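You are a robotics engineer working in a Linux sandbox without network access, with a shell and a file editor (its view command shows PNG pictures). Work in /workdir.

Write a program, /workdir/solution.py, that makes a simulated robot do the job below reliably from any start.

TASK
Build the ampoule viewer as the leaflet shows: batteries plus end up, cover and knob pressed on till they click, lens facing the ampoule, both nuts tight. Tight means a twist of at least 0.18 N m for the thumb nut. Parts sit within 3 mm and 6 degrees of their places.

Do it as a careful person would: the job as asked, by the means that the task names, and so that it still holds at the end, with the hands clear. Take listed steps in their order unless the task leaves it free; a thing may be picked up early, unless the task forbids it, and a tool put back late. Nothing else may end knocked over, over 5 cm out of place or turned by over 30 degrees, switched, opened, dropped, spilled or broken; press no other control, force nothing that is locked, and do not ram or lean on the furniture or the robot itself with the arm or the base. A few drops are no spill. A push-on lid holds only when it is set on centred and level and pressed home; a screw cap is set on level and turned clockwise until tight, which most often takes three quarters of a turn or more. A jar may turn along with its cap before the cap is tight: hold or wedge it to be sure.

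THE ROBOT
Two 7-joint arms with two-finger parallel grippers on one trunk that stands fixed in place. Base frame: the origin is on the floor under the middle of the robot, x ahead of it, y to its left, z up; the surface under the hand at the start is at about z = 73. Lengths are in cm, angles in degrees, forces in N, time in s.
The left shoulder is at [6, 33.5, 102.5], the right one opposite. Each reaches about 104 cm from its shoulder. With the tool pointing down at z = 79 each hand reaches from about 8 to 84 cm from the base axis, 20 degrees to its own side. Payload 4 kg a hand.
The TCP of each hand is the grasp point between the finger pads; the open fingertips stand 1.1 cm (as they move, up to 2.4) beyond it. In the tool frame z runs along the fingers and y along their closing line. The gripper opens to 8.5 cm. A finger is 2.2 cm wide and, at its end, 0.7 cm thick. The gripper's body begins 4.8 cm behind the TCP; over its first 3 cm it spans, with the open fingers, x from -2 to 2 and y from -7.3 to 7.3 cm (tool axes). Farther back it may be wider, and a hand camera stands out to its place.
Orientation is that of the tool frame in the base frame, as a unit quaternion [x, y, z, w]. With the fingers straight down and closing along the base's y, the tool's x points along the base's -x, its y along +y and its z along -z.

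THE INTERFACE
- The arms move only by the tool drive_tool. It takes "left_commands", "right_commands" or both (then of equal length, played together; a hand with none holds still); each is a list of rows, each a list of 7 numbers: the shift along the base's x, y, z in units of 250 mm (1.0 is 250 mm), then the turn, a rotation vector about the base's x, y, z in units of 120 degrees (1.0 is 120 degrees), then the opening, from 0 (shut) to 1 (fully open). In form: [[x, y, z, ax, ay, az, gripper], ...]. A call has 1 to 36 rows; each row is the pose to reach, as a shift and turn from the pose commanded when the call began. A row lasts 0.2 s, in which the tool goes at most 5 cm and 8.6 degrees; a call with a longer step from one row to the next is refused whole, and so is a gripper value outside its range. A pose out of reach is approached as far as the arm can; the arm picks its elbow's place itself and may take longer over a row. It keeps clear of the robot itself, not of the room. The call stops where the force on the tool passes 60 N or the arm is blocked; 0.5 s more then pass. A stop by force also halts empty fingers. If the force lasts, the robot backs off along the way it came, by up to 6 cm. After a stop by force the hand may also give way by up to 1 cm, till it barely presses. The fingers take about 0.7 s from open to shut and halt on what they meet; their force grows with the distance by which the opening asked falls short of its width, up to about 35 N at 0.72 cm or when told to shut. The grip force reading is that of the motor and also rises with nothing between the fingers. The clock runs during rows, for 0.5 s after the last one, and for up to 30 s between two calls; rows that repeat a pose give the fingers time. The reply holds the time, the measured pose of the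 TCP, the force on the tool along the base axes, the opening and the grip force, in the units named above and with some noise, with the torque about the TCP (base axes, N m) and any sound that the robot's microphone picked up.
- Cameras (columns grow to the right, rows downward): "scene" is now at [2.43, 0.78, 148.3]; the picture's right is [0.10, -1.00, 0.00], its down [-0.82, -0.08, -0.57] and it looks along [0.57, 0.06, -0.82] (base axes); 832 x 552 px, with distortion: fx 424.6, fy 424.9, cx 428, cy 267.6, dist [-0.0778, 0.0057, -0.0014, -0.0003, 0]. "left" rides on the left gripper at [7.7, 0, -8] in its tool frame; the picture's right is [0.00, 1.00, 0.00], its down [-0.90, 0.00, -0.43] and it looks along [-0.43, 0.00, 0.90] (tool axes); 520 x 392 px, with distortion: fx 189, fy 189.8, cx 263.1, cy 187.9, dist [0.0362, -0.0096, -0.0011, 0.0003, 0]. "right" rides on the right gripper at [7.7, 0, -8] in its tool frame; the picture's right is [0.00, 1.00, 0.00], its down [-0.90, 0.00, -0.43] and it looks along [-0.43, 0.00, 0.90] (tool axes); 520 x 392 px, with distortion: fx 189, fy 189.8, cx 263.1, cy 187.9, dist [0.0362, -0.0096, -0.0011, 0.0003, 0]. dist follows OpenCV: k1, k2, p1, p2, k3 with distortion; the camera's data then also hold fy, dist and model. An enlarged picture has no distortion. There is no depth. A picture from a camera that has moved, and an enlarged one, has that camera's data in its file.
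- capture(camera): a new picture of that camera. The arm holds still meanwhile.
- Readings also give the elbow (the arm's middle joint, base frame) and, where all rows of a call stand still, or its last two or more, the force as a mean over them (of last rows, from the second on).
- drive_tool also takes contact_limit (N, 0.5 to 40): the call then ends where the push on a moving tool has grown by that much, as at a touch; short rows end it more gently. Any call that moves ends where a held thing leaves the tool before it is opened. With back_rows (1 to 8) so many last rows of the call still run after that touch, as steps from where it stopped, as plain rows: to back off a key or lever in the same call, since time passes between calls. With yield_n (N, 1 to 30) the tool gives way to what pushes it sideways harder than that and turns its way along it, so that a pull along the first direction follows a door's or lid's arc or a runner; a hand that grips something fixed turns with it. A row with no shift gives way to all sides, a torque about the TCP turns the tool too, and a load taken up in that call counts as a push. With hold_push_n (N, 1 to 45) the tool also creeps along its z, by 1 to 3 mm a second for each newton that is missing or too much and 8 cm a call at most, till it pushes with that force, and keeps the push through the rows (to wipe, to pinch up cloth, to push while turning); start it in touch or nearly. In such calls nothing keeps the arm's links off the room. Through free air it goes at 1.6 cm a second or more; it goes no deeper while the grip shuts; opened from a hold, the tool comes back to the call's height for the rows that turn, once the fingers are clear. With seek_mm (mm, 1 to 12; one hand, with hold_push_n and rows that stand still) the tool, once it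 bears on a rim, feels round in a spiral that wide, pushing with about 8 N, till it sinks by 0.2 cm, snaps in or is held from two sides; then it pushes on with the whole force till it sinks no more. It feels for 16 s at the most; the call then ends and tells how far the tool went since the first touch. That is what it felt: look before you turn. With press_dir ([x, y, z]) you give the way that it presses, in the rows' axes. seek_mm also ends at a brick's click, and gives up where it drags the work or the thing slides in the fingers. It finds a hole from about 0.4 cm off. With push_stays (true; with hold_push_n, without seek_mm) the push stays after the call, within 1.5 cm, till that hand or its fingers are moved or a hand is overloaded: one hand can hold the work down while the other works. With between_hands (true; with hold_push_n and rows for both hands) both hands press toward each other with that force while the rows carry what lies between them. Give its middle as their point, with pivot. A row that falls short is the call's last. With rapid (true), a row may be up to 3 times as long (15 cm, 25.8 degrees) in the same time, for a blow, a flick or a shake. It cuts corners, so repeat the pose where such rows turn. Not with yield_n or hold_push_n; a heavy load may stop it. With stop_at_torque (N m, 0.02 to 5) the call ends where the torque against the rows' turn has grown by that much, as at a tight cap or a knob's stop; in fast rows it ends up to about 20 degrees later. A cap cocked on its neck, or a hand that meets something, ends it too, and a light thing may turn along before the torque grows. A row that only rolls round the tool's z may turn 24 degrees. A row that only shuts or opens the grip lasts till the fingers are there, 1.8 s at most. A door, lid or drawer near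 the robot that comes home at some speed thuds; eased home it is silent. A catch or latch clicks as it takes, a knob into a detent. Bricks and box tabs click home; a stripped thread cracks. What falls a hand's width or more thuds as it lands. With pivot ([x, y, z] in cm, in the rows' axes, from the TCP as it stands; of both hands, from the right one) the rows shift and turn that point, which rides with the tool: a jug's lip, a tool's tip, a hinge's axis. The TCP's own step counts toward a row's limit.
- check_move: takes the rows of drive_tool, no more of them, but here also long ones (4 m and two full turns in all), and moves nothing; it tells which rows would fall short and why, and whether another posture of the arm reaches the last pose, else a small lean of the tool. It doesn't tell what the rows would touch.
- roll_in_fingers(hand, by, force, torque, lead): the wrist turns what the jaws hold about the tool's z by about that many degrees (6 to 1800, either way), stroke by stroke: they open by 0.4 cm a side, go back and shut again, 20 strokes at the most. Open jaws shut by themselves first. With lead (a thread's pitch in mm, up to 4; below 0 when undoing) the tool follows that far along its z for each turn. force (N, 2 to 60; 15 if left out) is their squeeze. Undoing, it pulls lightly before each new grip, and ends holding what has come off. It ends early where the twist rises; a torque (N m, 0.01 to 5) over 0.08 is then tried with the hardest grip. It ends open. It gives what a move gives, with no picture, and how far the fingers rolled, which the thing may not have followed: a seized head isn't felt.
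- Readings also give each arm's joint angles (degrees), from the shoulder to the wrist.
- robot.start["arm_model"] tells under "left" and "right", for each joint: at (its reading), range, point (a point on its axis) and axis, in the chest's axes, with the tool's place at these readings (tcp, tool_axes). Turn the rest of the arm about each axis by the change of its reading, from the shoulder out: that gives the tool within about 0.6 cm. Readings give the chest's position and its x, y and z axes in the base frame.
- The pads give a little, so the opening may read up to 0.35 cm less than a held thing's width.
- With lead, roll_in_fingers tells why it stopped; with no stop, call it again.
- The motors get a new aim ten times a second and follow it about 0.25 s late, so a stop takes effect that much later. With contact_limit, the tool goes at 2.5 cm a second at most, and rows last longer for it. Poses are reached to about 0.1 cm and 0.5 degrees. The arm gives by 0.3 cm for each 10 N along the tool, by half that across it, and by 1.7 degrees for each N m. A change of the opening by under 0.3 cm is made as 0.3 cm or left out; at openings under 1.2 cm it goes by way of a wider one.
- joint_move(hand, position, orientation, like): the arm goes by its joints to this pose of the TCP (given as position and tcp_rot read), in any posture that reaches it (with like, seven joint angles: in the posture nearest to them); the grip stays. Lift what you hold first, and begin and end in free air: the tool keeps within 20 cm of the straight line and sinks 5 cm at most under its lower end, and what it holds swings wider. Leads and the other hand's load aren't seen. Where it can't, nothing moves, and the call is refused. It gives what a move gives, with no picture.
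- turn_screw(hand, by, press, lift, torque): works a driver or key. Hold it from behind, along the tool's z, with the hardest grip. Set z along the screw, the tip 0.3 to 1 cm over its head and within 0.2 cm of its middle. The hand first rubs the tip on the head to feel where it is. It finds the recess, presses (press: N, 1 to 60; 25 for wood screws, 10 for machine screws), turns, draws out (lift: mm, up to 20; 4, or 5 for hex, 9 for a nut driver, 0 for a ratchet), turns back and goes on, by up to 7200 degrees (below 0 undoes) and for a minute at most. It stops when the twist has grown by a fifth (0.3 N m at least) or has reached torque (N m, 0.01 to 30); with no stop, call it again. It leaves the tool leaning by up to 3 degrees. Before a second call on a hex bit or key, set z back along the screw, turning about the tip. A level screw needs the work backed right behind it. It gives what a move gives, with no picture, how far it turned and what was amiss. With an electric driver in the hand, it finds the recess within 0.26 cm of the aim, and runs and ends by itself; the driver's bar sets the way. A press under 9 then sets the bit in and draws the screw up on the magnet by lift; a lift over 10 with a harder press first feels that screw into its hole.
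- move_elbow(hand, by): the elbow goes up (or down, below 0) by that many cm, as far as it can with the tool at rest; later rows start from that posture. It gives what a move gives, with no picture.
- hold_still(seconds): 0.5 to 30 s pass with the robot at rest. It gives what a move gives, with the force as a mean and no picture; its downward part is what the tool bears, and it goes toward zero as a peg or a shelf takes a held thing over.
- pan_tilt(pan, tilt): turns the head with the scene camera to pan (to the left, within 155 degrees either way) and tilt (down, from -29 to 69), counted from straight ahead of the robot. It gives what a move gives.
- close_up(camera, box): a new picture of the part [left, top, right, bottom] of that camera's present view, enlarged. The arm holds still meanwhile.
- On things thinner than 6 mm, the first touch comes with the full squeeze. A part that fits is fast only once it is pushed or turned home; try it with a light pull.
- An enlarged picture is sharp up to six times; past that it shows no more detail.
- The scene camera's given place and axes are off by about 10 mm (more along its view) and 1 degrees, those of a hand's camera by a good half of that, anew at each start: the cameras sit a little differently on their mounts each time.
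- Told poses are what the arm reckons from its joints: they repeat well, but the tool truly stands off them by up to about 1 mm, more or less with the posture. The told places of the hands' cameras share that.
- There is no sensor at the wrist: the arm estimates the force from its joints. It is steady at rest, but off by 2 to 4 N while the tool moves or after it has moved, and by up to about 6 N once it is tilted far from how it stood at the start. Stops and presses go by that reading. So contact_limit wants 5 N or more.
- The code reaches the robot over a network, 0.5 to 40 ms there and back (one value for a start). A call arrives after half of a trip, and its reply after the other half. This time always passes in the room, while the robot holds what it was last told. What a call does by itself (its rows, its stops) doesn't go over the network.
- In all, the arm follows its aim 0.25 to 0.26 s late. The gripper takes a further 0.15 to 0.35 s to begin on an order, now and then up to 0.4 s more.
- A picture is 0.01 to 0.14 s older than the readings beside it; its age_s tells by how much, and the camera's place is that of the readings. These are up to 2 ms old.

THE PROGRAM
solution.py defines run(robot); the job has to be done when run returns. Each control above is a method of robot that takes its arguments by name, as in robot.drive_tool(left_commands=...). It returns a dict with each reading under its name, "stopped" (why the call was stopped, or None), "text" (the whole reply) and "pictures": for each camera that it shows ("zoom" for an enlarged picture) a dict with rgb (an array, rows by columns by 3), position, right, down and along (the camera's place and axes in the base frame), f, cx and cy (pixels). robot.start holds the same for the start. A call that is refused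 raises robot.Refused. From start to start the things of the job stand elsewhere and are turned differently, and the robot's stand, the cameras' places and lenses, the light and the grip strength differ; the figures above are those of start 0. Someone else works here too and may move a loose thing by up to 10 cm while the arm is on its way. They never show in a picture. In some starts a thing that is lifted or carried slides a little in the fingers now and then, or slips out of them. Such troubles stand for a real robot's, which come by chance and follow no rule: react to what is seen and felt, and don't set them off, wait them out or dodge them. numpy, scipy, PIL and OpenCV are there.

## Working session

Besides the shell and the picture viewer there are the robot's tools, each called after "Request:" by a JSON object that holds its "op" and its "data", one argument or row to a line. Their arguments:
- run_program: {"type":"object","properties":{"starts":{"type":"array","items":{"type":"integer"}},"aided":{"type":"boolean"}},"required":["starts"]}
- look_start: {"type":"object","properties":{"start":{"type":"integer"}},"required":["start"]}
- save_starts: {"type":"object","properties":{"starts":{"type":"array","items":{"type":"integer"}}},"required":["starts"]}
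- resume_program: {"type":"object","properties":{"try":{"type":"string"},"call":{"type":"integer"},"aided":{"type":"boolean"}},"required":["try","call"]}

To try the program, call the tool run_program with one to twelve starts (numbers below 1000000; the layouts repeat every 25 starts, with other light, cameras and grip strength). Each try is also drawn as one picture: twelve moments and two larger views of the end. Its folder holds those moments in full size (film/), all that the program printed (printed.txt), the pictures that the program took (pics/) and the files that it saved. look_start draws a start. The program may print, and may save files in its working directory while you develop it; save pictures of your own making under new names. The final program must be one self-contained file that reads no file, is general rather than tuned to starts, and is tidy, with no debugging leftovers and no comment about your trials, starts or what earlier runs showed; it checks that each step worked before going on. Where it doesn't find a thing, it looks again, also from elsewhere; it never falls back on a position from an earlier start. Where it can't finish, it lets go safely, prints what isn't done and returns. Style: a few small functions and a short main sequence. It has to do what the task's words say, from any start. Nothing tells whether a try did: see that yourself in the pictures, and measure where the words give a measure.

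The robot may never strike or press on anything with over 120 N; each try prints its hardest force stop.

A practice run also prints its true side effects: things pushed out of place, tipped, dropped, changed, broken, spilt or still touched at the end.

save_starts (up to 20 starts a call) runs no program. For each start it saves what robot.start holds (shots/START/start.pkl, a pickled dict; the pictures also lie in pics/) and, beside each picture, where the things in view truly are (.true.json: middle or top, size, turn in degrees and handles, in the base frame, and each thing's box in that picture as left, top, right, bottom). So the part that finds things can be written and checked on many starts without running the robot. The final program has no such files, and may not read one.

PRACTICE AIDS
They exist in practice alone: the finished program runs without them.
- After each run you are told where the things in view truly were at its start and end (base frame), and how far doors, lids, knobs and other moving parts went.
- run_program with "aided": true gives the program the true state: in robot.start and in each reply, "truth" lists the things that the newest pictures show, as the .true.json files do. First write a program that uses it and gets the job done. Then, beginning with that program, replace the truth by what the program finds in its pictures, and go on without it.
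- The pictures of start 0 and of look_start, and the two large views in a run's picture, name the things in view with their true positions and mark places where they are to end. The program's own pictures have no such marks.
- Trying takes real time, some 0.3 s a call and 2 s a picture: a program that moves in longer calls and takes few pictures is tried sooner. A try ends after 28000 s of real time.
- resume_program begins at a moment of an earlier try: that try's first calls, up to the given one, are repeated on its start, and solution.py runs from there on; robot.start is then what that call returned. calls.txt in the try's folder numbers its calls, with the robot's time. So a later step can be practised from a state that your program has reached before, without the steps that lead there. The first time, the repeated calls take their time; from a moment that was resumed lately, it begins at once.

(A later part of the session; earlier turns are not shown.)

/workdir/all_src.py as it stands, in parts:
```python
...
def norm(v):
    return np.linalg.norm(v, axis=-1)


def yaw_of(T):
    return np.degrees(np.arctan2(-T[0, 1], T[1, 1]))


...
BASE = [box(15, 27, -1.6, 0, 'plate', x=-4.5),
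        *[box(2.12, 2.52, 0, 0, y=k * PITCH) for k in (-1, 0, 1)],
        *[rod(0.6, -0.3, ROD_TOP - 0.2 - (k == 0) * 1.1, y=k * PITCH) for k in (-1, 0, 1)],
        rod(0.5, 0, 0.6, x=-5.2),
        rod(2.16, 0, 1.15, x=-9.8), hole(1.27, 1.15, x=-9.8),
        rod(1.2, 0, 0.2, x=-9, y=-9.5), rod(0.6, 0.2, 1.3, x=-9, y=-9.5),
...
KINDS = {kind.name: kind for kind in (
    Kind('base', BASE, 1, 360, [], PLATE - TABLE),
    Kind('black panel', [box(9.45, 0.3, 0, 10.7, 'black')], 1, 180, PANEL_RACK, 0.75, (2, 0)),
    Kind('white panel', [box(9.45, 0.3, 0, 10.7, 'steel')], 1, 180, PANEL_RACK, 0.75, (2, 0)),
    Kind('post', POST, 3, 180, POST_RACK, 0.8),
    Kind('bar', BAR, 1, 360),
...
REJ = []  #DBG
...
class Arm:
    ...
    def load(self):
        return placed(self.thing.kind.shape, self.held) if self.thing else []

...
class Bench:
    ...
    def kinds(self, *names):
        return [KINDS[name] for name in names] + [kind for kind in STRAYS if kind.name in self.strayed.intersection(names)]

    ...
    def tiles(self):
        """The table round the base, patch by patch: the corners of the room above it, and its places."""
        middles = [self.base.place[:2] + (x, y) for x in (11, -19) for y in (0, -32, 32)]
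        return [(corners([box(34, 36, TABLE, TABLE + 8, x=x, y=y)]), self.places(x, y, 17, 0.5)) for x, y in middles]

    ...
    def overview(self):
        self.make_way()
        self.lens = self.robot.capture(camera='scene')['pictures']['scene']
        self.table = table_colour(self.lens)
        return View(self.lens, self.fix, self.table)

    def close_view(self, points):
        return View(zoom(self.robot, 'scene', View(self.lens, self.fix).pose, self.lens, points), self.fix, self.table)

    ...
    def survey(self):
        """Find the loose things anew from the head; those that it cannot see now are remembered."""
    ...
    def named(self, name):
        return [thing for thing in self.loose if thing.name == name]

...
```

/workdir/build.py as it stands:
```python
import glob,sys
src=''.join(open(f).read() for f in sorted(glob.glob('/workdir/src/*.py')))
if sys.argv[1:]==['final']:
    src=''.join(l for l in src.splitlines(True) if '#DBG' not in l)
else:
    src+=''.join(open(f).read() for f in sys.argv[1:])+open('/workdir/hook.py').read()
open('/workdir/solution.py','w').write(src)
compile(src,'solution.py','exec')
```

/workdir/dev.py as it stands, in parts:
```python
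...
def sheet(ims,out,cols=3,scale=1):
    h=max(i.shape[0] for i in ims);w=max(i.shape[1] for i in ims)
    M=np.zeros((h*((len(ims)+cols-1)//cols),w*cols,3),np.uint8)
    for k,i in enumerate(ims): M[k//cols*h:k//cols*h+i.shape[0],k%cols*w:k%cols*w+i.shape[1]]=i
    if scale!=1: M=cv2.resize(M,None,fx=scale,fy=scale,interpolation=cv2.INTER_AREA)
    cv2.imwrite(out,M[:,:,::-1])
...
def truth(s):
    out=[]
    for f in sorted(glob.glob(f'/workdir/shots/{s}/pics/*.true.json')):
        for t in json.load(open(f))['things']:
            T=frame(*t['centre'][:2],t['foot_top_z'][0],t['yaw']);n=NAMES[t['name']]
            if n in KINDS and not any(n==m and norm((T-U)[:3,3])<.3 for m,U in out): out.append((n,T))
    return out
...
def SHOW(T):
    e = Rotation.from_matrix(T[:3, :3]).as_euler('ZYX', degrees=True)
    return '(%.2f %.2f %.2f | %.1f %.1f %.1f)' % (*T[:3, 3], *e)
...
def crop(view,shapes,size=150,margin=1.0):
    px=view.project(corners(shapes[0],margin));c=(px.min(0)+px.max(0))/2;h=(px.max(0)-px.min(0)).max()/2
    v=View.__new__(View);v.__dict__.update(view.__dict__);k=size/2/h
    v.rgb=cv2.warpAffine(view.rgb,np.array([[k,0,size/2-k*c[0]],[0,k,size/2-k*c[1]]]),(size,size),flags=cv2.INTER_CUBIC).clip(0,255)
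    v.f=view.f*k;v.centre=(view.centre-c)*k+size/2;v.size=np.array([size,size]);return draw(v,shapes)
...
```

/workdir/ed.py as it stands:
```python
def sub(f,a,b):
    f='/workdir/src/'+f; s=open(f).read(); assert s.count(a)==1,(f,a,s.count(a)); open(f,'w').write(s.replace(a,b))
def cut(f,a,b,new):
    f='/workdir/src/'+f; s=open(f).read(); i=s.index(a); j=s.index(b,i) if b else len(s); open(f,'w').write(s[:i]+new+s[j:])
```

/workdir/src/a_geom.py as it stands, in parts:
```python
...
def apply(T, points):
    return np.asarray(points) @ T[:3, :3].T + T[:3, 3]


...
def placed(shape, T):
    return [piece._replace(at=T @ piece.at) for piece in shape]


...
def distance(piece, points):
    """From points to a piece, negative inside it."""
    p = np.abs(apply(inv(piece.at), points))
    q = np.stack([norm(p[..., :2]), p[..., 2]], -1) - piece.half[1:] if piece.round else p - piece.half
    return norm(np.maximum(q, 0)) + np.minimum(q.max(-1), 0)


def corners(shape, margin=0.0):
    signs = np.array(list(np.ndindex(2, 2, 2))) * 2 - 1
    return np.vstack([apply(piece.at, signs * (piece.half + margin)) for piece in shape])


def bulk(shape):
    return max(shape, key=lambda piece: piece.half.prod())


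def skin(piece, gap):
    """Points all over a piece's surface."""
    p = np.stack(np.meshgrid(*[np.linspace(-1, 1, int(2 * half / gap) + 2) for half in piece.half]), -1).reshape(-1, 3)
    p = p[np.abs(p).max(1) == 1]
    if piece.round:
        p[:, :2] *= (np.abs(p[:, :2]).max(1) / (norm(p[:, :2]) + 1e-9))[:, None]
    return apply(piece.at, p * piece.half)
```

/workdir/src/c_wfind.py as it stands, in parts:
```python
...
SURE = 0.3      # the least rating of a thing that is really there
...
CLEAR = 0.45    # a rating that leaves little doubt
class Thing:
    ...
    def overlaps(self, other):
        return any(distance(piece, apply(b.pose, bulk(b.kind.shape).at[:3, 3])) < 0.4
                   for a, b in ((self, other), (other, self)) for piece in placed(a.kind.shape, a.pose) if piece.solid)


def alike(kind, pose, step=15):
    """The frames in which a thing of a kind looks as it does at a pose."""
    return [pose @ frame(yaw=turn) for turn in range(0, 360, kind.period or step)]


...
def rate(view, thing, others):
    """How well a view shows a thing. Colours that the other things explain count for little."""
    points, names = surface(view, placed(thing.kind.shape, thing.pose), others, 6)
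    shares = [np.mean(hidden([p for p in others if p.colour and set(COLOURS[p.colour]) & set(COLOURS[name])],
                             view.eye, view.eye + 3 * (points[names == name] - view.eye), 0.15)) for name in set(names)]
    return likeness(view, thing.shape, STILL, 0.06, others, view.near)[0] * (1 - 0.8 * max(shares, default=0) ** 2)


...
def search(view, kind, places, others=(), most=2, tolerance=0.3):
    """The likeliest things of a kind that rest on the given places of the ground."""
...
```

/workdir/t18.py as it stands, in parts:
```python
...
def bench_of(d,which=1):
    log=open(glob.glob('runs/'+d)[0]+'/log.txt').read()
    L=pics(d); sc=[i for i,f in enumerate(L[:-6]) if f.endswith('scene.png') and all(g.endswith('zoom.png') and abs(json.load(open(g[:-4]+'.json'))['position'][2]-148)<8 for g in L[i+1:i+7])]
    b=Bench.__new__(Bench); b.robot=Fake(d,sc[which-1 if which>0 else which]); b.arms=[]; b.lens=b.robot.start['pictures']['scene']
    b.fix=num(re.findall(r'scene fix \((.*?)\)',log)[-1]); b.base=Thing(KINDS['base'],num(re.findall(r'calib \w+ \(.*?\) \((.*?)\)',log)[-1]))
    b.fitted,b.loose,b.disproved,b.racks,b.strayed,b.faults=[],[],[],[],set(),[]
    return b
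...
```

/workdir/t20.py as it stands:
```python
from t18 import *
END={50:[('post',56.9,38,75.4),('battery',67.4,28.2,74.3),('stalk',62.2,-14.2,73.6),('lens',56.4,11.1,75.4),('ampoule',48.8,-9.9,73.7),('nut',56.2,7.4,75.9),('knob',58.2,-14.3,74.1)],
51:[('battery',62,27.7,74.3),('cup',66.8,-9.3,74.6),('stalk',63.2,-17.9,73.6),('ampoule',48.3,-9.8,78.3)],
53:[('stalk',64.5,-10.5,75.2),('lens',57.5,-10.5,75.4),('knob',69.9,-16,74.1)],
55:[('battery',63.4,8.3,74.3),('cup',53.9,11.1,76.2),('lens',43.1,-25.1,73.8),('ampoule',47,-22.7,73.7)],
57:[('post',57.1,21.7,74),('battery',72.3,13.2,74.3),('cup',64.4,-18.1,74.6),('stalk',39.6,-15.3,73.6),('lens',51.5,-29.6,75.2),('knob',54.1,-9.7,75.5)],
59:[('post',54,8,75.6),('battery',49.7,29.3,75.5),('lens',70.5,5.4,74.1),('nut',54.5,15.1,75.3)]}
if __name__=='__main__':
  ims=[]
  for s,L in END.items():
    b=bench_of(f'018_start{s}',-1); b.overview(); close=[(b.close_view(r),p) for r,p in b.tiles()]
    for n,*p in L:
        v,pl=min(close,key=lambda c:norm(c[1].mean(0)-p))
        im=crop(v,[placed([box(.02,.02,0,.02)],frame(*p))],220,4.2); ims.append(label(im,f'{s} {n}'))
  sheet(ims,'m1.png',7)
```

```bash
cd /workdir && W=900 ./l.sh 016_start25 | grep survey; W=900 ./l.sh 017_start28 | grep survey; diff <(grep -n "AMPOULE\|'ampoule'" src_017/b_parts.py) <(grep -n "AMPOULE\|'ampoule'" src/b_parts.py); sed -n 1,200p src_017/c_wfind.py | sed -n 55,130p
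```

```text
[29] survey cover 61.3,-19.0,73.0 78 r99; knob 67.3,-24.7,73.0 0 r98; cup 37.9,3.3,73.0 0 r90; nut 56.4,-9.2,73.0 0 r89; black panel 69.8,16.2,73.8 92 r85; nut 75.6,-7.7,73.0 0 r83; vial 56.6,-36.6,73.0 0 r83; vial 50.1,-36.6,73.0 0 r82; vial 69.3,-36.6,73.0 0 r80; vial 62.9,-36.6,73.0 0 r79; block 44.0,-15.4,73.0 110 r78; post 50.0,32.4,73.8 88 r77; battery 65.8,29.1,73.0 0 r74; post 50.2,38.0,73.8 88 r72; battery 35.6,32.3,73.0 0 r70; post 49.7,26.7,73.8 100 r70; bar 69.7,44.1,73.0 18 r69; stalk 61.4,-25.2,73.0 0 r69; white panel 70.3,3.0,73.8 94 r67; ampoule 46.2,-21.1,73.4 0 r63
[129] survey cover 61.3,-19.0,73.0 78 r99; knob 67.3,-24.7,73.0 0 r98; bar 70.4,44.2,73.0 19 r91; cup 37.9,3.3,73.0 0 r90; nut 56.5,-9.2,73.0 0 r89; vial 56.6,-36.5,73.0 0 r83; nut 75.6,-7.7,73.0 0 r83; vial 50.1,-36.6,73.0 0 r83; vial 69.3,-36.6,73.0 0 r80; vial 62.9,-36.6,73.0 0 r79; block 44.0,-15.4,73.0 110 r79; battery 65.8,29.1,73.0 0 r74; battery 35.6,32.3,73.0 0 r71; ampoule 46.3,-21.1,73.4 0 r62; stalk 61.4,-25.2,73.0 0 r62; lens 53.8,9.6,74.6 -5 r50
[29] survey bar 75.3,31.7,73.0 158 r97; knob 71.4,-13.9,73.0 0 r97; black panel 70.2,7.7,73.7 93 r96; cover 40.5,-0.7,73.0 46 r96; nut 33.2,-35.0,73.0 0 r94; white panel 71.2,-5.5,73.7 94 r89; cup 63.2,-23.8,73.0 0 r88; lens 57.4,-11.9,74.6 29 r87; nut 80.5,-18.9,73.0 0 r86; vial 55.2,-46.7,73.0 0 r82; vial 61.7,-46.6,73.0 0 r80; block 54.2,-30.8,73.0 84 r79; battery 48.2,4.4,73.0 0 r79; vial 74.4,-46.7,73.0 0 r78; vial 68.0,-46.7,73.0 0 r77; post 57.2,17.4,73.8 109 r77; post 54.3,28.1,73.8 108 r73; stalk 45.0,8.1,73.0 0 r73; battery 40.8,10.9,73.0 0 r72; post 55.8,22.7,73.8 104 r68; ampoule 53.9,-36.9,73.4 0 r65
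[69] survey knob 71.4,-13.9,73.0 0 r97; bar 75.3,31.7,73.0 158 r97; cover 40.5,-0.7,73.0 46 r96; nut 33.2,-35.0,73.0 0 r94; lens 41.7,-12.5,73.0 0 r91; white panel 71.2,-5.4,73.7 94 r89; cup 63.2,-23.8,73.0 0 r88; nut 80.6,-18.9,73.0 0 r86; vial 55.2,-46.7,73.0 0 r82; vial 61.7,-46.6,73.0 0 r81; block 54.2,-30.8,73.0 84 r79; battery 48.2,4.4,73.0 0 r79; vial 74.4,-46.7,73.0 0 r78; vial 68.0,-46.7,73.0 0 r78; stalk 45.0,8.1,73.0 0 r73; post 54.3,28.1,73.8 108 r72; battery 40.7,10.9,73.0 0 r72; post 55.8,22.7,73.8 105 r69; ampoule 53.8,-36.8,73.4 0 r66; black panel 70.4,7.7,73.7 95 r49; post? 57.4,17.4,73.8 -74 r69
[264] survey bar 75.3,31.7,73.0 158 r99; cover 40.5,-0.7,73.0 46 r96; nut 33.2,-35.0,73.0 0 r94; lens 41.7,-12.5,73.0 0 r91; white panel 71.2,-5.5,73.7 94 r90; cup 63.2,-23.8,73.0 0 r89; nut 80.6,-18.9,73.0 0 r86; vial 55.2,-46.7,73.0 0 r82; vial 61.7,-46.6,73.0 0 r80; block 54.2,-30.8,73.0 84 r79; battery 48.2,4.4,73.0 0 r79; vial 74.4,-46.7,73.0 0 r79; vial 68.0,-46.7,73.0 0 r78; stalk 45.0,8.1,73.0 0 r74; post 55.7,22.8,73.8 107 r72; battery 40.8,10.9,73.0 0 r72; ampoule 53.9,-36.9,73.4 0 r62; knob? 71.4,-13.9,73.0 0 r97; black panel 70.4,7.7,73.7 95 r50; post? 56.6,19.9,73.8 147 r33
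[422] survey bar 75.3,31.7,73.0 158 r99; cover 40.5,-0.7,73.0 46 r96; nut 33.2,-35.0,73.0 0 r94; lens 41.7,-12.5,73.0 0 r92; white panel 71.2,-5.5,73.7 94 r90; cup 63.2,-23.8,73.0 0 r89; nut 80.6,-18.8,73.0 0 r86; vial 55.2,-46.7,73.0 0 r82; vial 61.7,-46.6,73.0 0 r80; block 54.2,-30.7,73.0 84 r79; battery 48.2,4.4,73.0 0 r79; vial 74.4,-46.7,73.0 0 r79; vial 68.0,-46.7,73.0 0 r78; stalk 45.0,8.1,73.0 0 r75; post 55.6,22.9,73.8 109 r74; battery 40.7,10.9,73.0 0 r72; ampoule 53.9,-36.9,73.4 0 r64; knob? 71.4,-13.9,73.0 0 r97; black panel 70.4,7.7,73.7 95 r48; post? 56.6,19.9,73.8 147 r33
[579] survey bar 75.3,31.7,73.0 158 r99; cover 40.5,-0.7,73.0 46 r96; nut 33.2,-35.0,73.0 0 r94; lens 41.7,-12.5,73.0 0 r91; white panel 71.2,-5.5,73.7 94 r90; cup 63.2,-23.8,73.0 0 r89; nut 80.6,-18.9,73.0 0 r86; vial 55.2,-46.7,73.0 0 r82; vial 61.7,-46.6,73.0 0 r80; block 54.2,-30.8,73.0 84 r79; vial 74.4,-46.7,73.0 0 r79; battery 48.2,4.4,73.0 0 r79; vial 68.0,-46.7,73.0 0 r78; post 55.7,22.9,73.8 110 r77; stalk 45.0,8.1,73.0 0 r75; battery 40.8,10.9,73.0 0 r71; ampoule 53.9,-36.9,73.4 0 r65; knob? 71.4,-13.9,73.0 0 r97; black panel 70.4,7.7,73.7 95 r50; post? 56.6,19.9,73.8 147 r33
[736] survey bar 75.3,31.7,73.0 158 r99; cover 40.5,-0.7,73.0 46 r96; nut 33.2,-35.0,73.0 0 r94; lens 41.7,-12.5,73.0 0 r91; white panel 71.2,-5.5,73.7 94 r90; cup 63.2,-23.8,73.0 0 r89; nut 80.6,-18.9,73.0 0 r86; vial 55.2,-46.7,73.0 0 r82; vial 61.7,-46.6,73.0 0 r80; block 54.2,-30.8,73.0 84 r79; vial 74.4,-46.7,73.0 0 r79; battery 48.2,4.4,73.0 0 r78; vial 68.0,-46.7,73.0 0 r78; post 55.7,22.8,73.8 111 r77; stalk 45.0,8.1,73.0 0 r75; battery 40.7,10.9,73.0 0 r72; ampoule 53.9,-36.9,73.4 0 r63; black panel 70.4,7.7,73.7 95 r50; knob 71.6,-13.7,73.0 0 r33; post? 56.6,19.9,73.8 147 r33
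[895] survey bar 75.3,31.7,73.0 158 r99; cover 40.5,-0.7,73.0 46 r97; nut 33.2,-35.0,73.0 0 r94; lens 41.7,-12.5,73.0 0 r91; white panel 71.2,-5.4,73.7 94 r90; cup 63.2,-23.8,73.0 0 r89; nut 80.6,-18.8,73.0 0 r86; vial 55.2,-46.7,73.0 0 r82; vial 61.7,-46.6,73.0 0 r80; block 54.2,-30.7,73.0 84 r79; vial 74.4,-46.7,73.0 0 r79; battery 48.2,4.4,73.0 0 r78; vial 68.0,-46.7,73.0 0 r78; post 55.6,22.9,73.8 114 r78; stalk 45.0,8.1,73.0 0 r75; battery 40.7,10.9,73.0 0 r72; ampoule 53.9,-36.9,73.4 0 r63; black panel 70.4,7.7,73.7 95 r50; post? 56.6,19.9,73.8 147 r33; knob? 71.6,-13.7,73.0 0 r33
[1053] survey bar 75.3,31.6,73.0 158 r99; cover 40.5,-0.7,73.0 46 r97; nut 33.2,-35.0,73.0 0 r94; lens 41.7,-12.5,73.0 0 r91; white panel 71.2,-5.4,73.7 94 r90; cup 63.2,-23.8,73.0 0 r89; nut 80.6,-18.8,73.0 0 r86; vial 55.2,-46.7,73.0 0 r82; vial 61.7,-46.6,73.0 0 r81; block 54.2,-30.8,73.0 84 r79; vial 74.4,-46.7,73.0 0 r78; battery 48.2,4.4,73.0 0 r78; vial 68.0,-46.7,73.0 0 r78; post 55.7,23.0,73.8 114 r76; stalk 45.0,8.1,73.0 0 r74; battery 40.7,10.9,73.0 0 r72; ampoule 53.9,-36.9,73.4 0 r64; black panel 70.4,7.7,73.7 95 r48; knob 71.6,-13.6,73.0 0 r30; post? 56.6,19.9,73.8 147 r33
[1210] survey bar 75.3,31.7,73.0 158 r99; cover 40.5,-0.7,73.0 46 r96; nut 33.2,-35.0,73.0 0 r94; lens 41.7,-12.5,73.0 0 r91; white panel 71.2,-5.5,73.7 94 r90; cup 63.2,-23.8,73.0 0 r89; nut 80.6,-18.9,73.0 0 r86; vial 55.2,-46.7,73.0 0 r82; vial 61.7,-46.6,73.0 0 r80; block 54.2,-30.8,73.0 84 r79; vial 74.4,-46.7,73.0 0 r79; post 55.6,23.0,73.8 115 r78; vial 68.0,-46.7,73.0 0 r78; battery 48.2,4.4,73.0 0 r78; stalk 45.0,8.1,73.0 0 r75; battery 40.7,10.9,73.0 0 r72; ampoule 53.9,-36.9,73.4 0 r62; black panel 70.4,7.7,73.8 94 r49; post? 56.6,19.9,73.8 147 r33; knob? 71.6,-13.6,73.0 0 r30
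1,2c1,4
< 33:AMPOULE = [rod(1.6, 0, 2.4, 'amber'), rod(1.6, 2.4, 3.5), rod(1.6, 3.5, 3.9, 'amber'),
< 55:    'ampoule': Kind(AMPOULE, 1, 0, [rod(3.6, -0.4, 1.6, drawn=False)], 0.4, (2, 2)),
---
> 38:AMPOULE = [rod(1.6, 0, 2.4, 'amber'), rod(1.6, 2.4, 3.5), rod(1.6, 3.5, 3.9, 'amber'),
> 61:    Kind('ampoule', AMPOULE, 1, 0, [rod(3.6, -0.4, 1.6, drawn=False)], 0.4, (2, 2)),
> 87:STRAYS = [bare(KINDS['post']), bare(KINDS['ampoule']), *fallen('post', 0, 90), *fallen('post', 90, 90),
> 88:          *fallen('stalk', 0, 90), *fallen('ampoule', 0, 90), *fallen('lens', 90, 96), *fallen('lens', 0, 112),
        ground = colour_score(view, ring, np.full(len(ring), 'ground'), shifts[good]) if len(ring) else 0.7
        score[good] *= edge_score(view, shape, shifts[good], tolerance, others) * (0.3 + 0.7 * ground)
    return score


def rate(view, thing, others):
    """How well a view shows a thing. Colours that the other things explain count for little."""
    points, names = surface(view, placed(thing.kind.shape, thing.pose), others, 6)
    shares = [np.mean(hidden([p for p in others if p.colour and set(COLOURS[p.colour]) & set(COLOURS[name])],
                             view.eye, view.eye + 3 * (points[names == name] - view.eye), 0.15)) for name in set(names)]
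    return likeness(view, thing.shape, STILL, 0.06, others)[0] * (1 - 0.8 * max(shares, default=0) ** 2)


def refine(view, thing, others):
    """Fit a standing thing to a view, either way round where its ends differ little, and rate it."""
    options = []
    for flip in range(0, thing.kind.period or 1, 180):
        thing.pose = fit([view], thing.kind.shape + thing.stand, thing.pose @ frame(yaw=flip),
                         [0.5, 0.5, 0, 0, 0, 8 * bool(thing.kind.period)], 0.4, others)
        options.append((rate(view, thing, others), thing.pose))
    thing.rating, thing.pose = max(options, key=lambda option: option[0])
    return thing


def search(view, name, places, others=(), most=2, racked=True, tolerance=0.3):
    """The likeliest things of a kind that stand on the given places of the ground."""
    kind, found = KINDS[name], []
    middle, rise = np.r_[places.mean(0)[:2], TABLE], [0, 0, kind.rise * racked]
    turns = np.arange(0, kind.period or 1, 10 if kind.shape[0].half.max() > 4 else 15)
    scores = np.array([likeness(view, Thing(name, frame(*middle + rise, turn), racked).shape, places - middle, tolerance)
                       for turn in turns])
    while len(found) < most and scores.max() > 0.2:
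        turn, place = np.unravel_index(scores.argmax(), scores.shape)
        scores[:, norm(places - places[place]) < max(kind.shape[0].half[:2].max(), 1.5)] = 0
        found.append(refine(view, Thing(name, frame(*places[place] + rise, turns[turn]), racked), others))
    return found


def solids(things):
    return [piece for thing in things for piece in thing.shape if piece.solid]


def discover(patches, known, names, disproved=()):
    """The things, besides the known ones, that some views show, each on its own patch of places."""
    def lacking(name):
        return KINDS[name].count - sum(thing.name == name for thing in things)

    things, found = list(known), []
    for name in filter(lacking, names):
        options = [(thing, view) for view, places in patches
                   for thing in search(view, name, places, solids(known), lacking(name) + 4)
                   if not any(other.name == name and thing.overlaps(other) for other in disproved)]
        found += sorted(options, key=lambda option: -option[0].rating)
    for least in (0.6, CLEAR, SURE):
        for thing, view in found:
            if thing.rating > least and lacking(thing.name) and not any(map(thing.overlaps, things)):
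                thing.rating = rate(view, thing, solids(things))
                things += [thing] * bool(thing.rating > least)
    REJ[:] = [t for t, v in found if not any(map(t.overlaps, things)) and setattr(t, 'rating', rate(v, t, solids(things))) is None]  #DBG
    return things[len(known):]
REJ = []  #DBG
```

```bash
cd /workdir && export OMP_NUM_THREADS=1 && cat > t21.py <<'E'
from t18 import *
b=bench_of(sys.argv[1]); b.survey()
print([(t.name,SHOW(t.pose),round(float(t.rating),2)) for t in REJ if t.rating>.2])
E
python3 t21.py 016_start25; python3 t21.py 017_start28
```

```text
survey cover 61.3,-19.0,73.0 78 r99; knob 67.4,-24.7,73.0 0 r98; black panel 69.8,16.2,73.7 92 r94; vial 56.8,-42.9,73.0 0 r91; vial 63.2,-43.0,73.0 0 r91; vial 56.8,-36.6,73.0 0 r91; cup 37.9,3.3,73.0 0 r90; nut 56.5,-9.3,73.0 0 r89; vial 69.6,-42.9,73.0 0 r84; nut 75.6,-7.7,73.0 0 r83; vial 50.1,-36.7,73.0 0 r82; vial 69.3,-36.6,73.0 0 r80; vial 50.4,-42.8,73.0 0 r80; white panel 70.4,3.0,73.7 92 r79; vial 63.0,-36.6,73.0 0 r79; post 50.0,32.4,73.8 88 r77; battery 65.9,29.1,73.0 0 r74; post 49.7,26.7,73.8 100 r70; battery 35.6,32.3,73.0 0 r70; post 50.1,38.1,73.8 118 r69; stalk 61.4,-25.2,73.0 0 r69; block 44.2,-15.9,73.0 -69 r66; bar 69.7,44.1,73.0 18 r66; lens 53.9,9.3,74.6 162 r65
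[('white panel', '(51.42 26.88 73.75 | 29.5 -0.0 0.0)', 0.21), ('post', '(70.64 10.38 73.80 | 100.2 0.0 -0.0)', 0.44), ('post', '(68.96 10.09 73.80 | 100.3 0.0 -0.0)', 0.42), ('post', '(73.38 10.85 73.80 | 100.4 0.0 0.0)', 0.26), ('block', '(68.42 13.77 73.00 | -86.9 -0.0 -0.0)', 0.23), ('knob', '(65.96 -24.17 73.00 | -0.0 0.0 0.0)', 0.24), ('lens', '(60.04 -15.46 73.00 | 167.0 0.0 0.0)', 0.24), ('stalk', '(76.28 23.65 73.00 | 0.0 0.0 0.0)', 0.45), ('stalk', '(44.81 2.21 73.00 | -0.0 0.0 -0.0)', 0.3), ('stalk', '(44.79 -1.94 73.00 | 0.0 0.0 0.0)', 0.3), ('stalk', '(44.80 0.64 73.00 | 0.0 0.0 -0.0)', 0.26), ('stalk', '(44.81 15.93 73.00 | 0.0 0.0 0.0)', 0.22), ('stalk', '(44.79 12.28 73.00 | 0.0 0.0 -0.0)', 0.21)]
survey bar 75.3,31.7,73.0 158 r99; black panel 70.2,7.8,73.7 93 r96; cover 40.5,-0.6,73.0 46 r96; nut 33.2,-35.0,73.0 0 r94; vial 68.4,-53.0,73.0 0 r91; vial 61.9,-46.6,73.0 0 r91; white panel 71.2,-5.4,73.7 94 r89; cup 63.2,-23.7,73.0 0 r88; lens 57.4,-11.8,74.6 29 r87; nut 80.5,-18.8,73.0 0 r86; vial 55.6,-52.9,73.0 0 r82; vial 55.2,-46.7,73.0 0 r81; battery 48.2,4.5,73.0 0 r79; block 54.2,-30.7,73.0 84 r79; vial 74.4,-46.6,73.0 0 r78; post 57.3,17.3,73.8 105 r78; vial 68.0,-46.6,73.0 0 r77; vial 62.1,-53.0,73.0 0 r77; stalk 45.0,8.2,73.0 0 r73; post 54.3,28.2,73.8 108 r73; vial 74.7,-52.9,73.0 0 r72; battery 40.7,11.0,73.0 0 r72; post 55.8,22.8,73.8 104 r68; vial 67.7,-13.2,73.0 0 r67
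[('block', '(70.27 -2.36 73.00 | -93.5 0.0 -0.0)', 0.2), ('stalk', '(81.16 45.51 73.00 | 0.0 -0.0 -0.0)', 0.29), ('stalk', '(32.51 34.50 73.00 | -0.0 0.0 -0.0)', 0.28)]
```

```bash
cd /workdir && export OMP_NUM_THREADS=1 && python3 - <<'E'
from ed import *
sub('src/c_wfind.py',"apply(b.pose, bulk(b.kind.shape).at[:3, 3])","apply(b.pose, middle_of(b.kind.shape))")
sub('src/c_wfind.py',"for least in (0.6, CLEAR, SURE):","for least in (0.8, 0.6, CLEAR, SURE):")
sub('src/a_geom.py',"def skin(piece, gap):",'''def middle_of(shape):
    return np.average([piece.at[:3, 3] for piece in shape], 0, [piece.half.prod() for piece in shape])


def skin(piece, gap):''')
E
cat ed.py; time python3 t18.py 016_start25 016_start27 016_start28 016_start30 016_start31 016_start32 017_start26 017_start29 017_start33 017_start34 017_start35 017_start36
```

```text
def sub(f,a,b):
    f='/workdir/src/'+f; s=open(f).read(); assert s.count(a)==1,(f,a,s.count(a)); open(f,'w').write(s.replace(a,b))
def cut(f,a,b,new):
    f='/workdir/src/'+f; s=open(f).read(); i=s.index(a); j=s.index(b,i) if b else len(s); open(f,'w').write(s[:i]+new+s[j:])
016_start25 26s vials 8 | miss ampoule(46,-21)
016_start27 26s vials 8 | miss battery(74,19); miss cup(74,13); miss lens(75,1); miss ampoule(54,-27)
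016_start28 29s vials 9 | battery r42; miss ampoule(54,-37); miss knob(72,-14)
016_start30 27s vials 8 | FALSE(47,-7) stalk r47; miss stalk(74,-14); miss ampoule(37,-27); miss knob(75,3)
016_start31 27s vials 8 | post r40; miss battery(75,3); miss ampoule(57,-32)
016_start32 28s vials 8 | miss ampoule(58,-38)
017_start26 26s vials 8 | miss ampoule(40,-30)
017_start29 26s vials 8 | miss ampoule(43,-24)
017_start33 25s vials 8 | lens r46; miss cup(74,-3); miss ampoule(53,-25)
017_start34 27s vials 8 | FALSE(50,58) stalk r41; miss stalk(46,-0); miss ampoule(48,-21)
017_start35 26s vials 8 | FALSE(71,7) post r31; miss post(54,34); miss ampoule(49,-28)
017_start36 26s vials 8 | FALSE(85,-22) stalk r41; lens r39; miss stalk(75,16); miss ampoule(54,-28)Traceback (most recent call last):
  File "<stdin>", line 2, in <module>
  File "/workdir/ed.py", line 2, in sub
    f='/workdir/src/'+f; s=open(f).read(); assert s.count(a)==1,(f,a,s.count(a)); open(f,'w').write(s.replace(a,b))
                           ~~~~^^^
FileNotFoundError: [Errno 2] No such file or directory: '/workdir/src/src/c_wfind.py'

real	2m41.993s
user	5m17.807s
sys	0m1.870s
```

```bash
cd /workdir && export OMP_NUM_THREADS=1 && python3 - <<'E' &&
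from ed import *
sub('c_wfind.py',"apply(b.pose, bulk(b.kind.shape).at[:3, 3])","apply(b.pose, middle_of(b.kind.shape))")
sub('c_wfind.py',"for least in (0.6, CLEAR, SURE):","for least in (0.8, 0.6, CLEAR, SURE):")
sub('a_geom.py',"def skin(piece, gap):",'''def middle_of(shape):
    return np.average([piece.at[:3, 3] for piece in shape], 0, [piece.half.prod() for piece in shape])


def skin(piece, gap):''')
E
time python3 t18.py 016_start25 016_start27 016_start28 016_start30 016_start31 016_start32 017_start26 017_start29 017_start33 017_start34 017_start35 017_start36
```

```text
016_start25 27s vials 8 | miss lens(54,9)
016_start27 26s vials 8 | miss battery(74,19); miss cup(74,13); miss lens(75,1); miss ampoule(54,-27)
016_start28 29s vials 8 | battery r42; miss ampoule(54,-37)
016_start30 29s vials 8 | FALSE(47,-7) stalk r47; FALSE(36,-27) ampoule r33; miss stalk(74,-14); miss ampoule(37,-27); miss knob(75,3)
016_start31 27s vials 8 | post r40; miss battery(75,3)
016_start32 29s vials 8 | miss ampoule(58,-38)
017_start26 26s vials 8 | FALSE(38,-29) ampoule r30; miss ampoule(40,-30)
017_start29 28s vials 8 | miss ampoule(43,-24)
017_start33 28s vials 8 | lens r46; miss cup(74,-3); miss ampoule(53,-25)
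017_start34 28s vials 8 | FALSE(50,58) stalk r41; miss stalk(46,-0); miss ampoule(48,-21)
017_start35 29s vials 8 | FALSE(71,7) post r31; miss post(54,34); miss ampoule(49,-28)
017_start36 29s vials 8 | FALSE(85,-22) stalk r41; lens r39; miss stalk(75,16); miss ampoule(54,-28)
real	2m51.906s
user	5m34.198s
sys	0m1.915s
```

```bash
cd /workdir && export OMP_NUM_THREADS=1 && grep -n -A4 "def overlaps" src_017/c_wfind.py; cat > t22.py <<'E'
from t18 import *
ims=[]
for d,n in (('016_start25','lens'),('016_start27','ampoule'),('017_start29','ampoule'),('017_start26','ampoule')):
    b=bench_of(d); b.overview(); close=[(b.close_view(r),p) for r,p in b.tiles()]
    T=[T for m,T in truth(int(d.split('start')[1])%25) if m==n][0]
    v,pl=min(close,key=lambda c:norm(c[1]-T[:3,3]).min())
    t=Thing(KINDS[n],T); F=search(v,KINDS[n],pl,b.base.shape,3); B=search(v,KINDS['block'],pl,b.base.shape,1)
    print(d,SHOW(T),rate(v,t,b.base.shape),[(SHOW(x.pose),round(x.rating,2),x.overlaps(b.base),[x.overlaps(k) for k in B]) for x in F],[SHOW(k.pose) for k in B], middle_of(t.kind.shape), middle_of(BASE))
    ims.append(crop(v,[t.shape]+[k.shape for k in B],380,4))
sheet(ims,'m1.png',4)
E
python3 t22.py
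```

```text
23:    def overlaps(self, other):
24-        return any(distance(piece, apply(b.pose, corners(b.kind.shape).mean(0))) < 0.4
25-                   for a, b in ((self, other), (other, self)) for piece in placed(a.kind.shape, a.pose) if piece.solid)
26-
27-
016_start25 (53.90 9.30 74.60 | -17.0 0.0 0.0) 0.445316723766684 [('(53.92 9.34 74.60 | 163.0 -0.0 0.0)', np.float64(0.65), True, [False]), ('(72.56 12.43 73.00 | 9.8 0.0 0.0)', np.float64(0.26), False, [False]), ('(70.98 12.52 73.00 | -0.3 0.0 0.0)', np.float64(0.0), False, [False])] ['(69.29 5.97 73.00 | -93.6 -0.0 0.0)'] [0.    0.    3.683] [-5.056  1.16  -0.325]
016_start27 (53.80 -26.60 73.40 | -81.0 0.0 0.0) 0.5242309891189654 [('(54.01 -26.86 73.40 | -0.0 -0.0 -0.0)', np.float64(0.7), False, [True]), ('(52.27 -25.84 73.40 | -0.0 -0.0 0.0)', np.float64(0.27), False, [False]), ('(50.00 -24.07 73.40 | 0.0 0.0 -0.0)', np.float64(0.11), False, [False])] ['(52.90 -20.78 73.00 | 98.6 -0.0 -0.0)'] [0.    0.    2.462] [-5.056  1.16  -0.325]
017_start29 (43.30 -24.50 73.40 | -80.0 0.0 0.0) 0.5278511827522336 [('(43.41 -24.51 73.40 | -0.0 -0.0 -0.0)', np.float64(0.66), False, [True]), ('(42.01 -23.82 73.40 | -0.0 0.0 0.0)', np.float64(0.23), False, [False]), ('(39.75 -22.97 73.40 | 0.0 -0.0 -0.0)', np.float64(0.09), False, [False])] ['(42.19 -18.53 73.00 | 100.4 -0.0 0.0)'] [0.    0.    2.462] [-5.056  1.16  -0.325]
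017_start26 (39.60 -30.50 73.40 | -98.0 0.0 0.0) 0.3547444938096942 [('(39.70 -30.38 73.40 | -0.0 -0.0 -0.0)', np.float64(0.65), False, [True]), ('(38.49 -29.47 73.40 | 0.0 -0.0 -0.0)', np.float64(0.31), False, [False]), ('(36.11 -28.26 73.40 | -0.0 -0.0 0.0)', np.float64(0.13), False, [False])] ['(40.37 -24.36 73.00 | 82.1 -0.0 0.0)'] [0.    0.    2.462] [-5.056  1.16  -0.325]
```

```bash
cd /workdir && export OMP_NUM_THREADS=1 && python3 - <<'E' &&
from ed import *
cut('c_wfind.py',"    def overlaps(self, other):","\n\ndef alike",'''    def covers(self, other):
        middle = apply(other.pose, corners(other.kind.shape).mean(0))
        return other.name != 'base' and any(distance(p, middle) < 0.4 for p in placed(self.kind.shape, self.pose) if p.solid)

    def overlaps(self, other):
        return self.covers(other) or other.covers(self)
''')
cut('a_geom.py',"def middle_of(shape):","def skin(piece, gap):",'')
E
time python3 t18.py 016_start25 016_start27 016_start28 016_start30 016_start31 016_start32 017_start26 017_start29 017_start33 017_start34 017_start35 017_start36
```

```text
016_start25 23s vials 8 | 
016_start27 24s vials 8 | miss battery(74,19); miss cup(74,13); miss lens(75,1)
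016_start28 24s vials 8 | battery r42
016_start30 25s vials 8 | FALSE(47,-7) stalk r47; miss stalk(74,-14); miss knob(75,3)
016_start31 24s vials 8 | post r40; miss battery(75,3)
016_start32 26s vials 8 | 
017_start26 24s vials 8 | 
017_start29 24s vials 8 | 
017_start33 25s vials 8 | lens r46; miss cup(74,-3)
017_start34 26s vials 8 | FALSE(50,58) stalk r41; miss stalk(46,-0)
017_start35 26s vials 8 | FALSE(71,7) post r31; miss post(54,34)
017_start36 26s vials 8 | FALSE(85,-22) stalk r41; lens r39; miss stalk(75,16)
real	2m30.964s
user	4m56.977s
sys	0m1.389s
```

```bash
cd /workdir && export OMP_NUM_THREADS=1 && python3 build.py && cat > t23.py <<'E'
"""fallen things in the last survey of run 018"""
from t20 import *
def one(s):
    import dev; dev.LOG=lambda *a:None
    d=f'018_start{s}'; st=pickle.load(open(f'runs/{d}/state.pkl','rb'))
    b=bench_of(d,-1); b.strayed={n for n,*p in END[s]}; t0=time.process_time(); b.survey(); out=[f'{d} {time.process_time()-t0:.0f}s']
    tr=[(NAMES.get(t['name']),np.array(t['centre']),t['tilt']) for t in st['truth']]
    for n,*p in END[s]:
        tl=[t for m,c,t in tr if m==n and norm(c[:2]-p[:2])<.5]
        out.append('  %s %s tilt %s: '%(n,p,tl)+'; '.join('k%d (%.1f %.1f %.1f) y%d r%d'%([k is t.kind for k in b.kinds(n)].index(True),*t.place,yaw_of(t.pose),100*t.rating) for t in b.named(n)))
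    pickle.dump([(t.name,[k is t.kind for k in b.kinds(t.name)].index(True),t.pose,t.rating) for t in b.loose],open(f'fallen{s}.pkl','wb'))
    return '\n'.join(out)
if __name__=='__main__':
    with mp.Pool(2) as p: print('\n'.join(p.map(one,[int(a) for a in sys.argv[1:]] or END)))
E
nohup python3 t23.py > t23.out 2>&1 &
```

```text
(no output)
```

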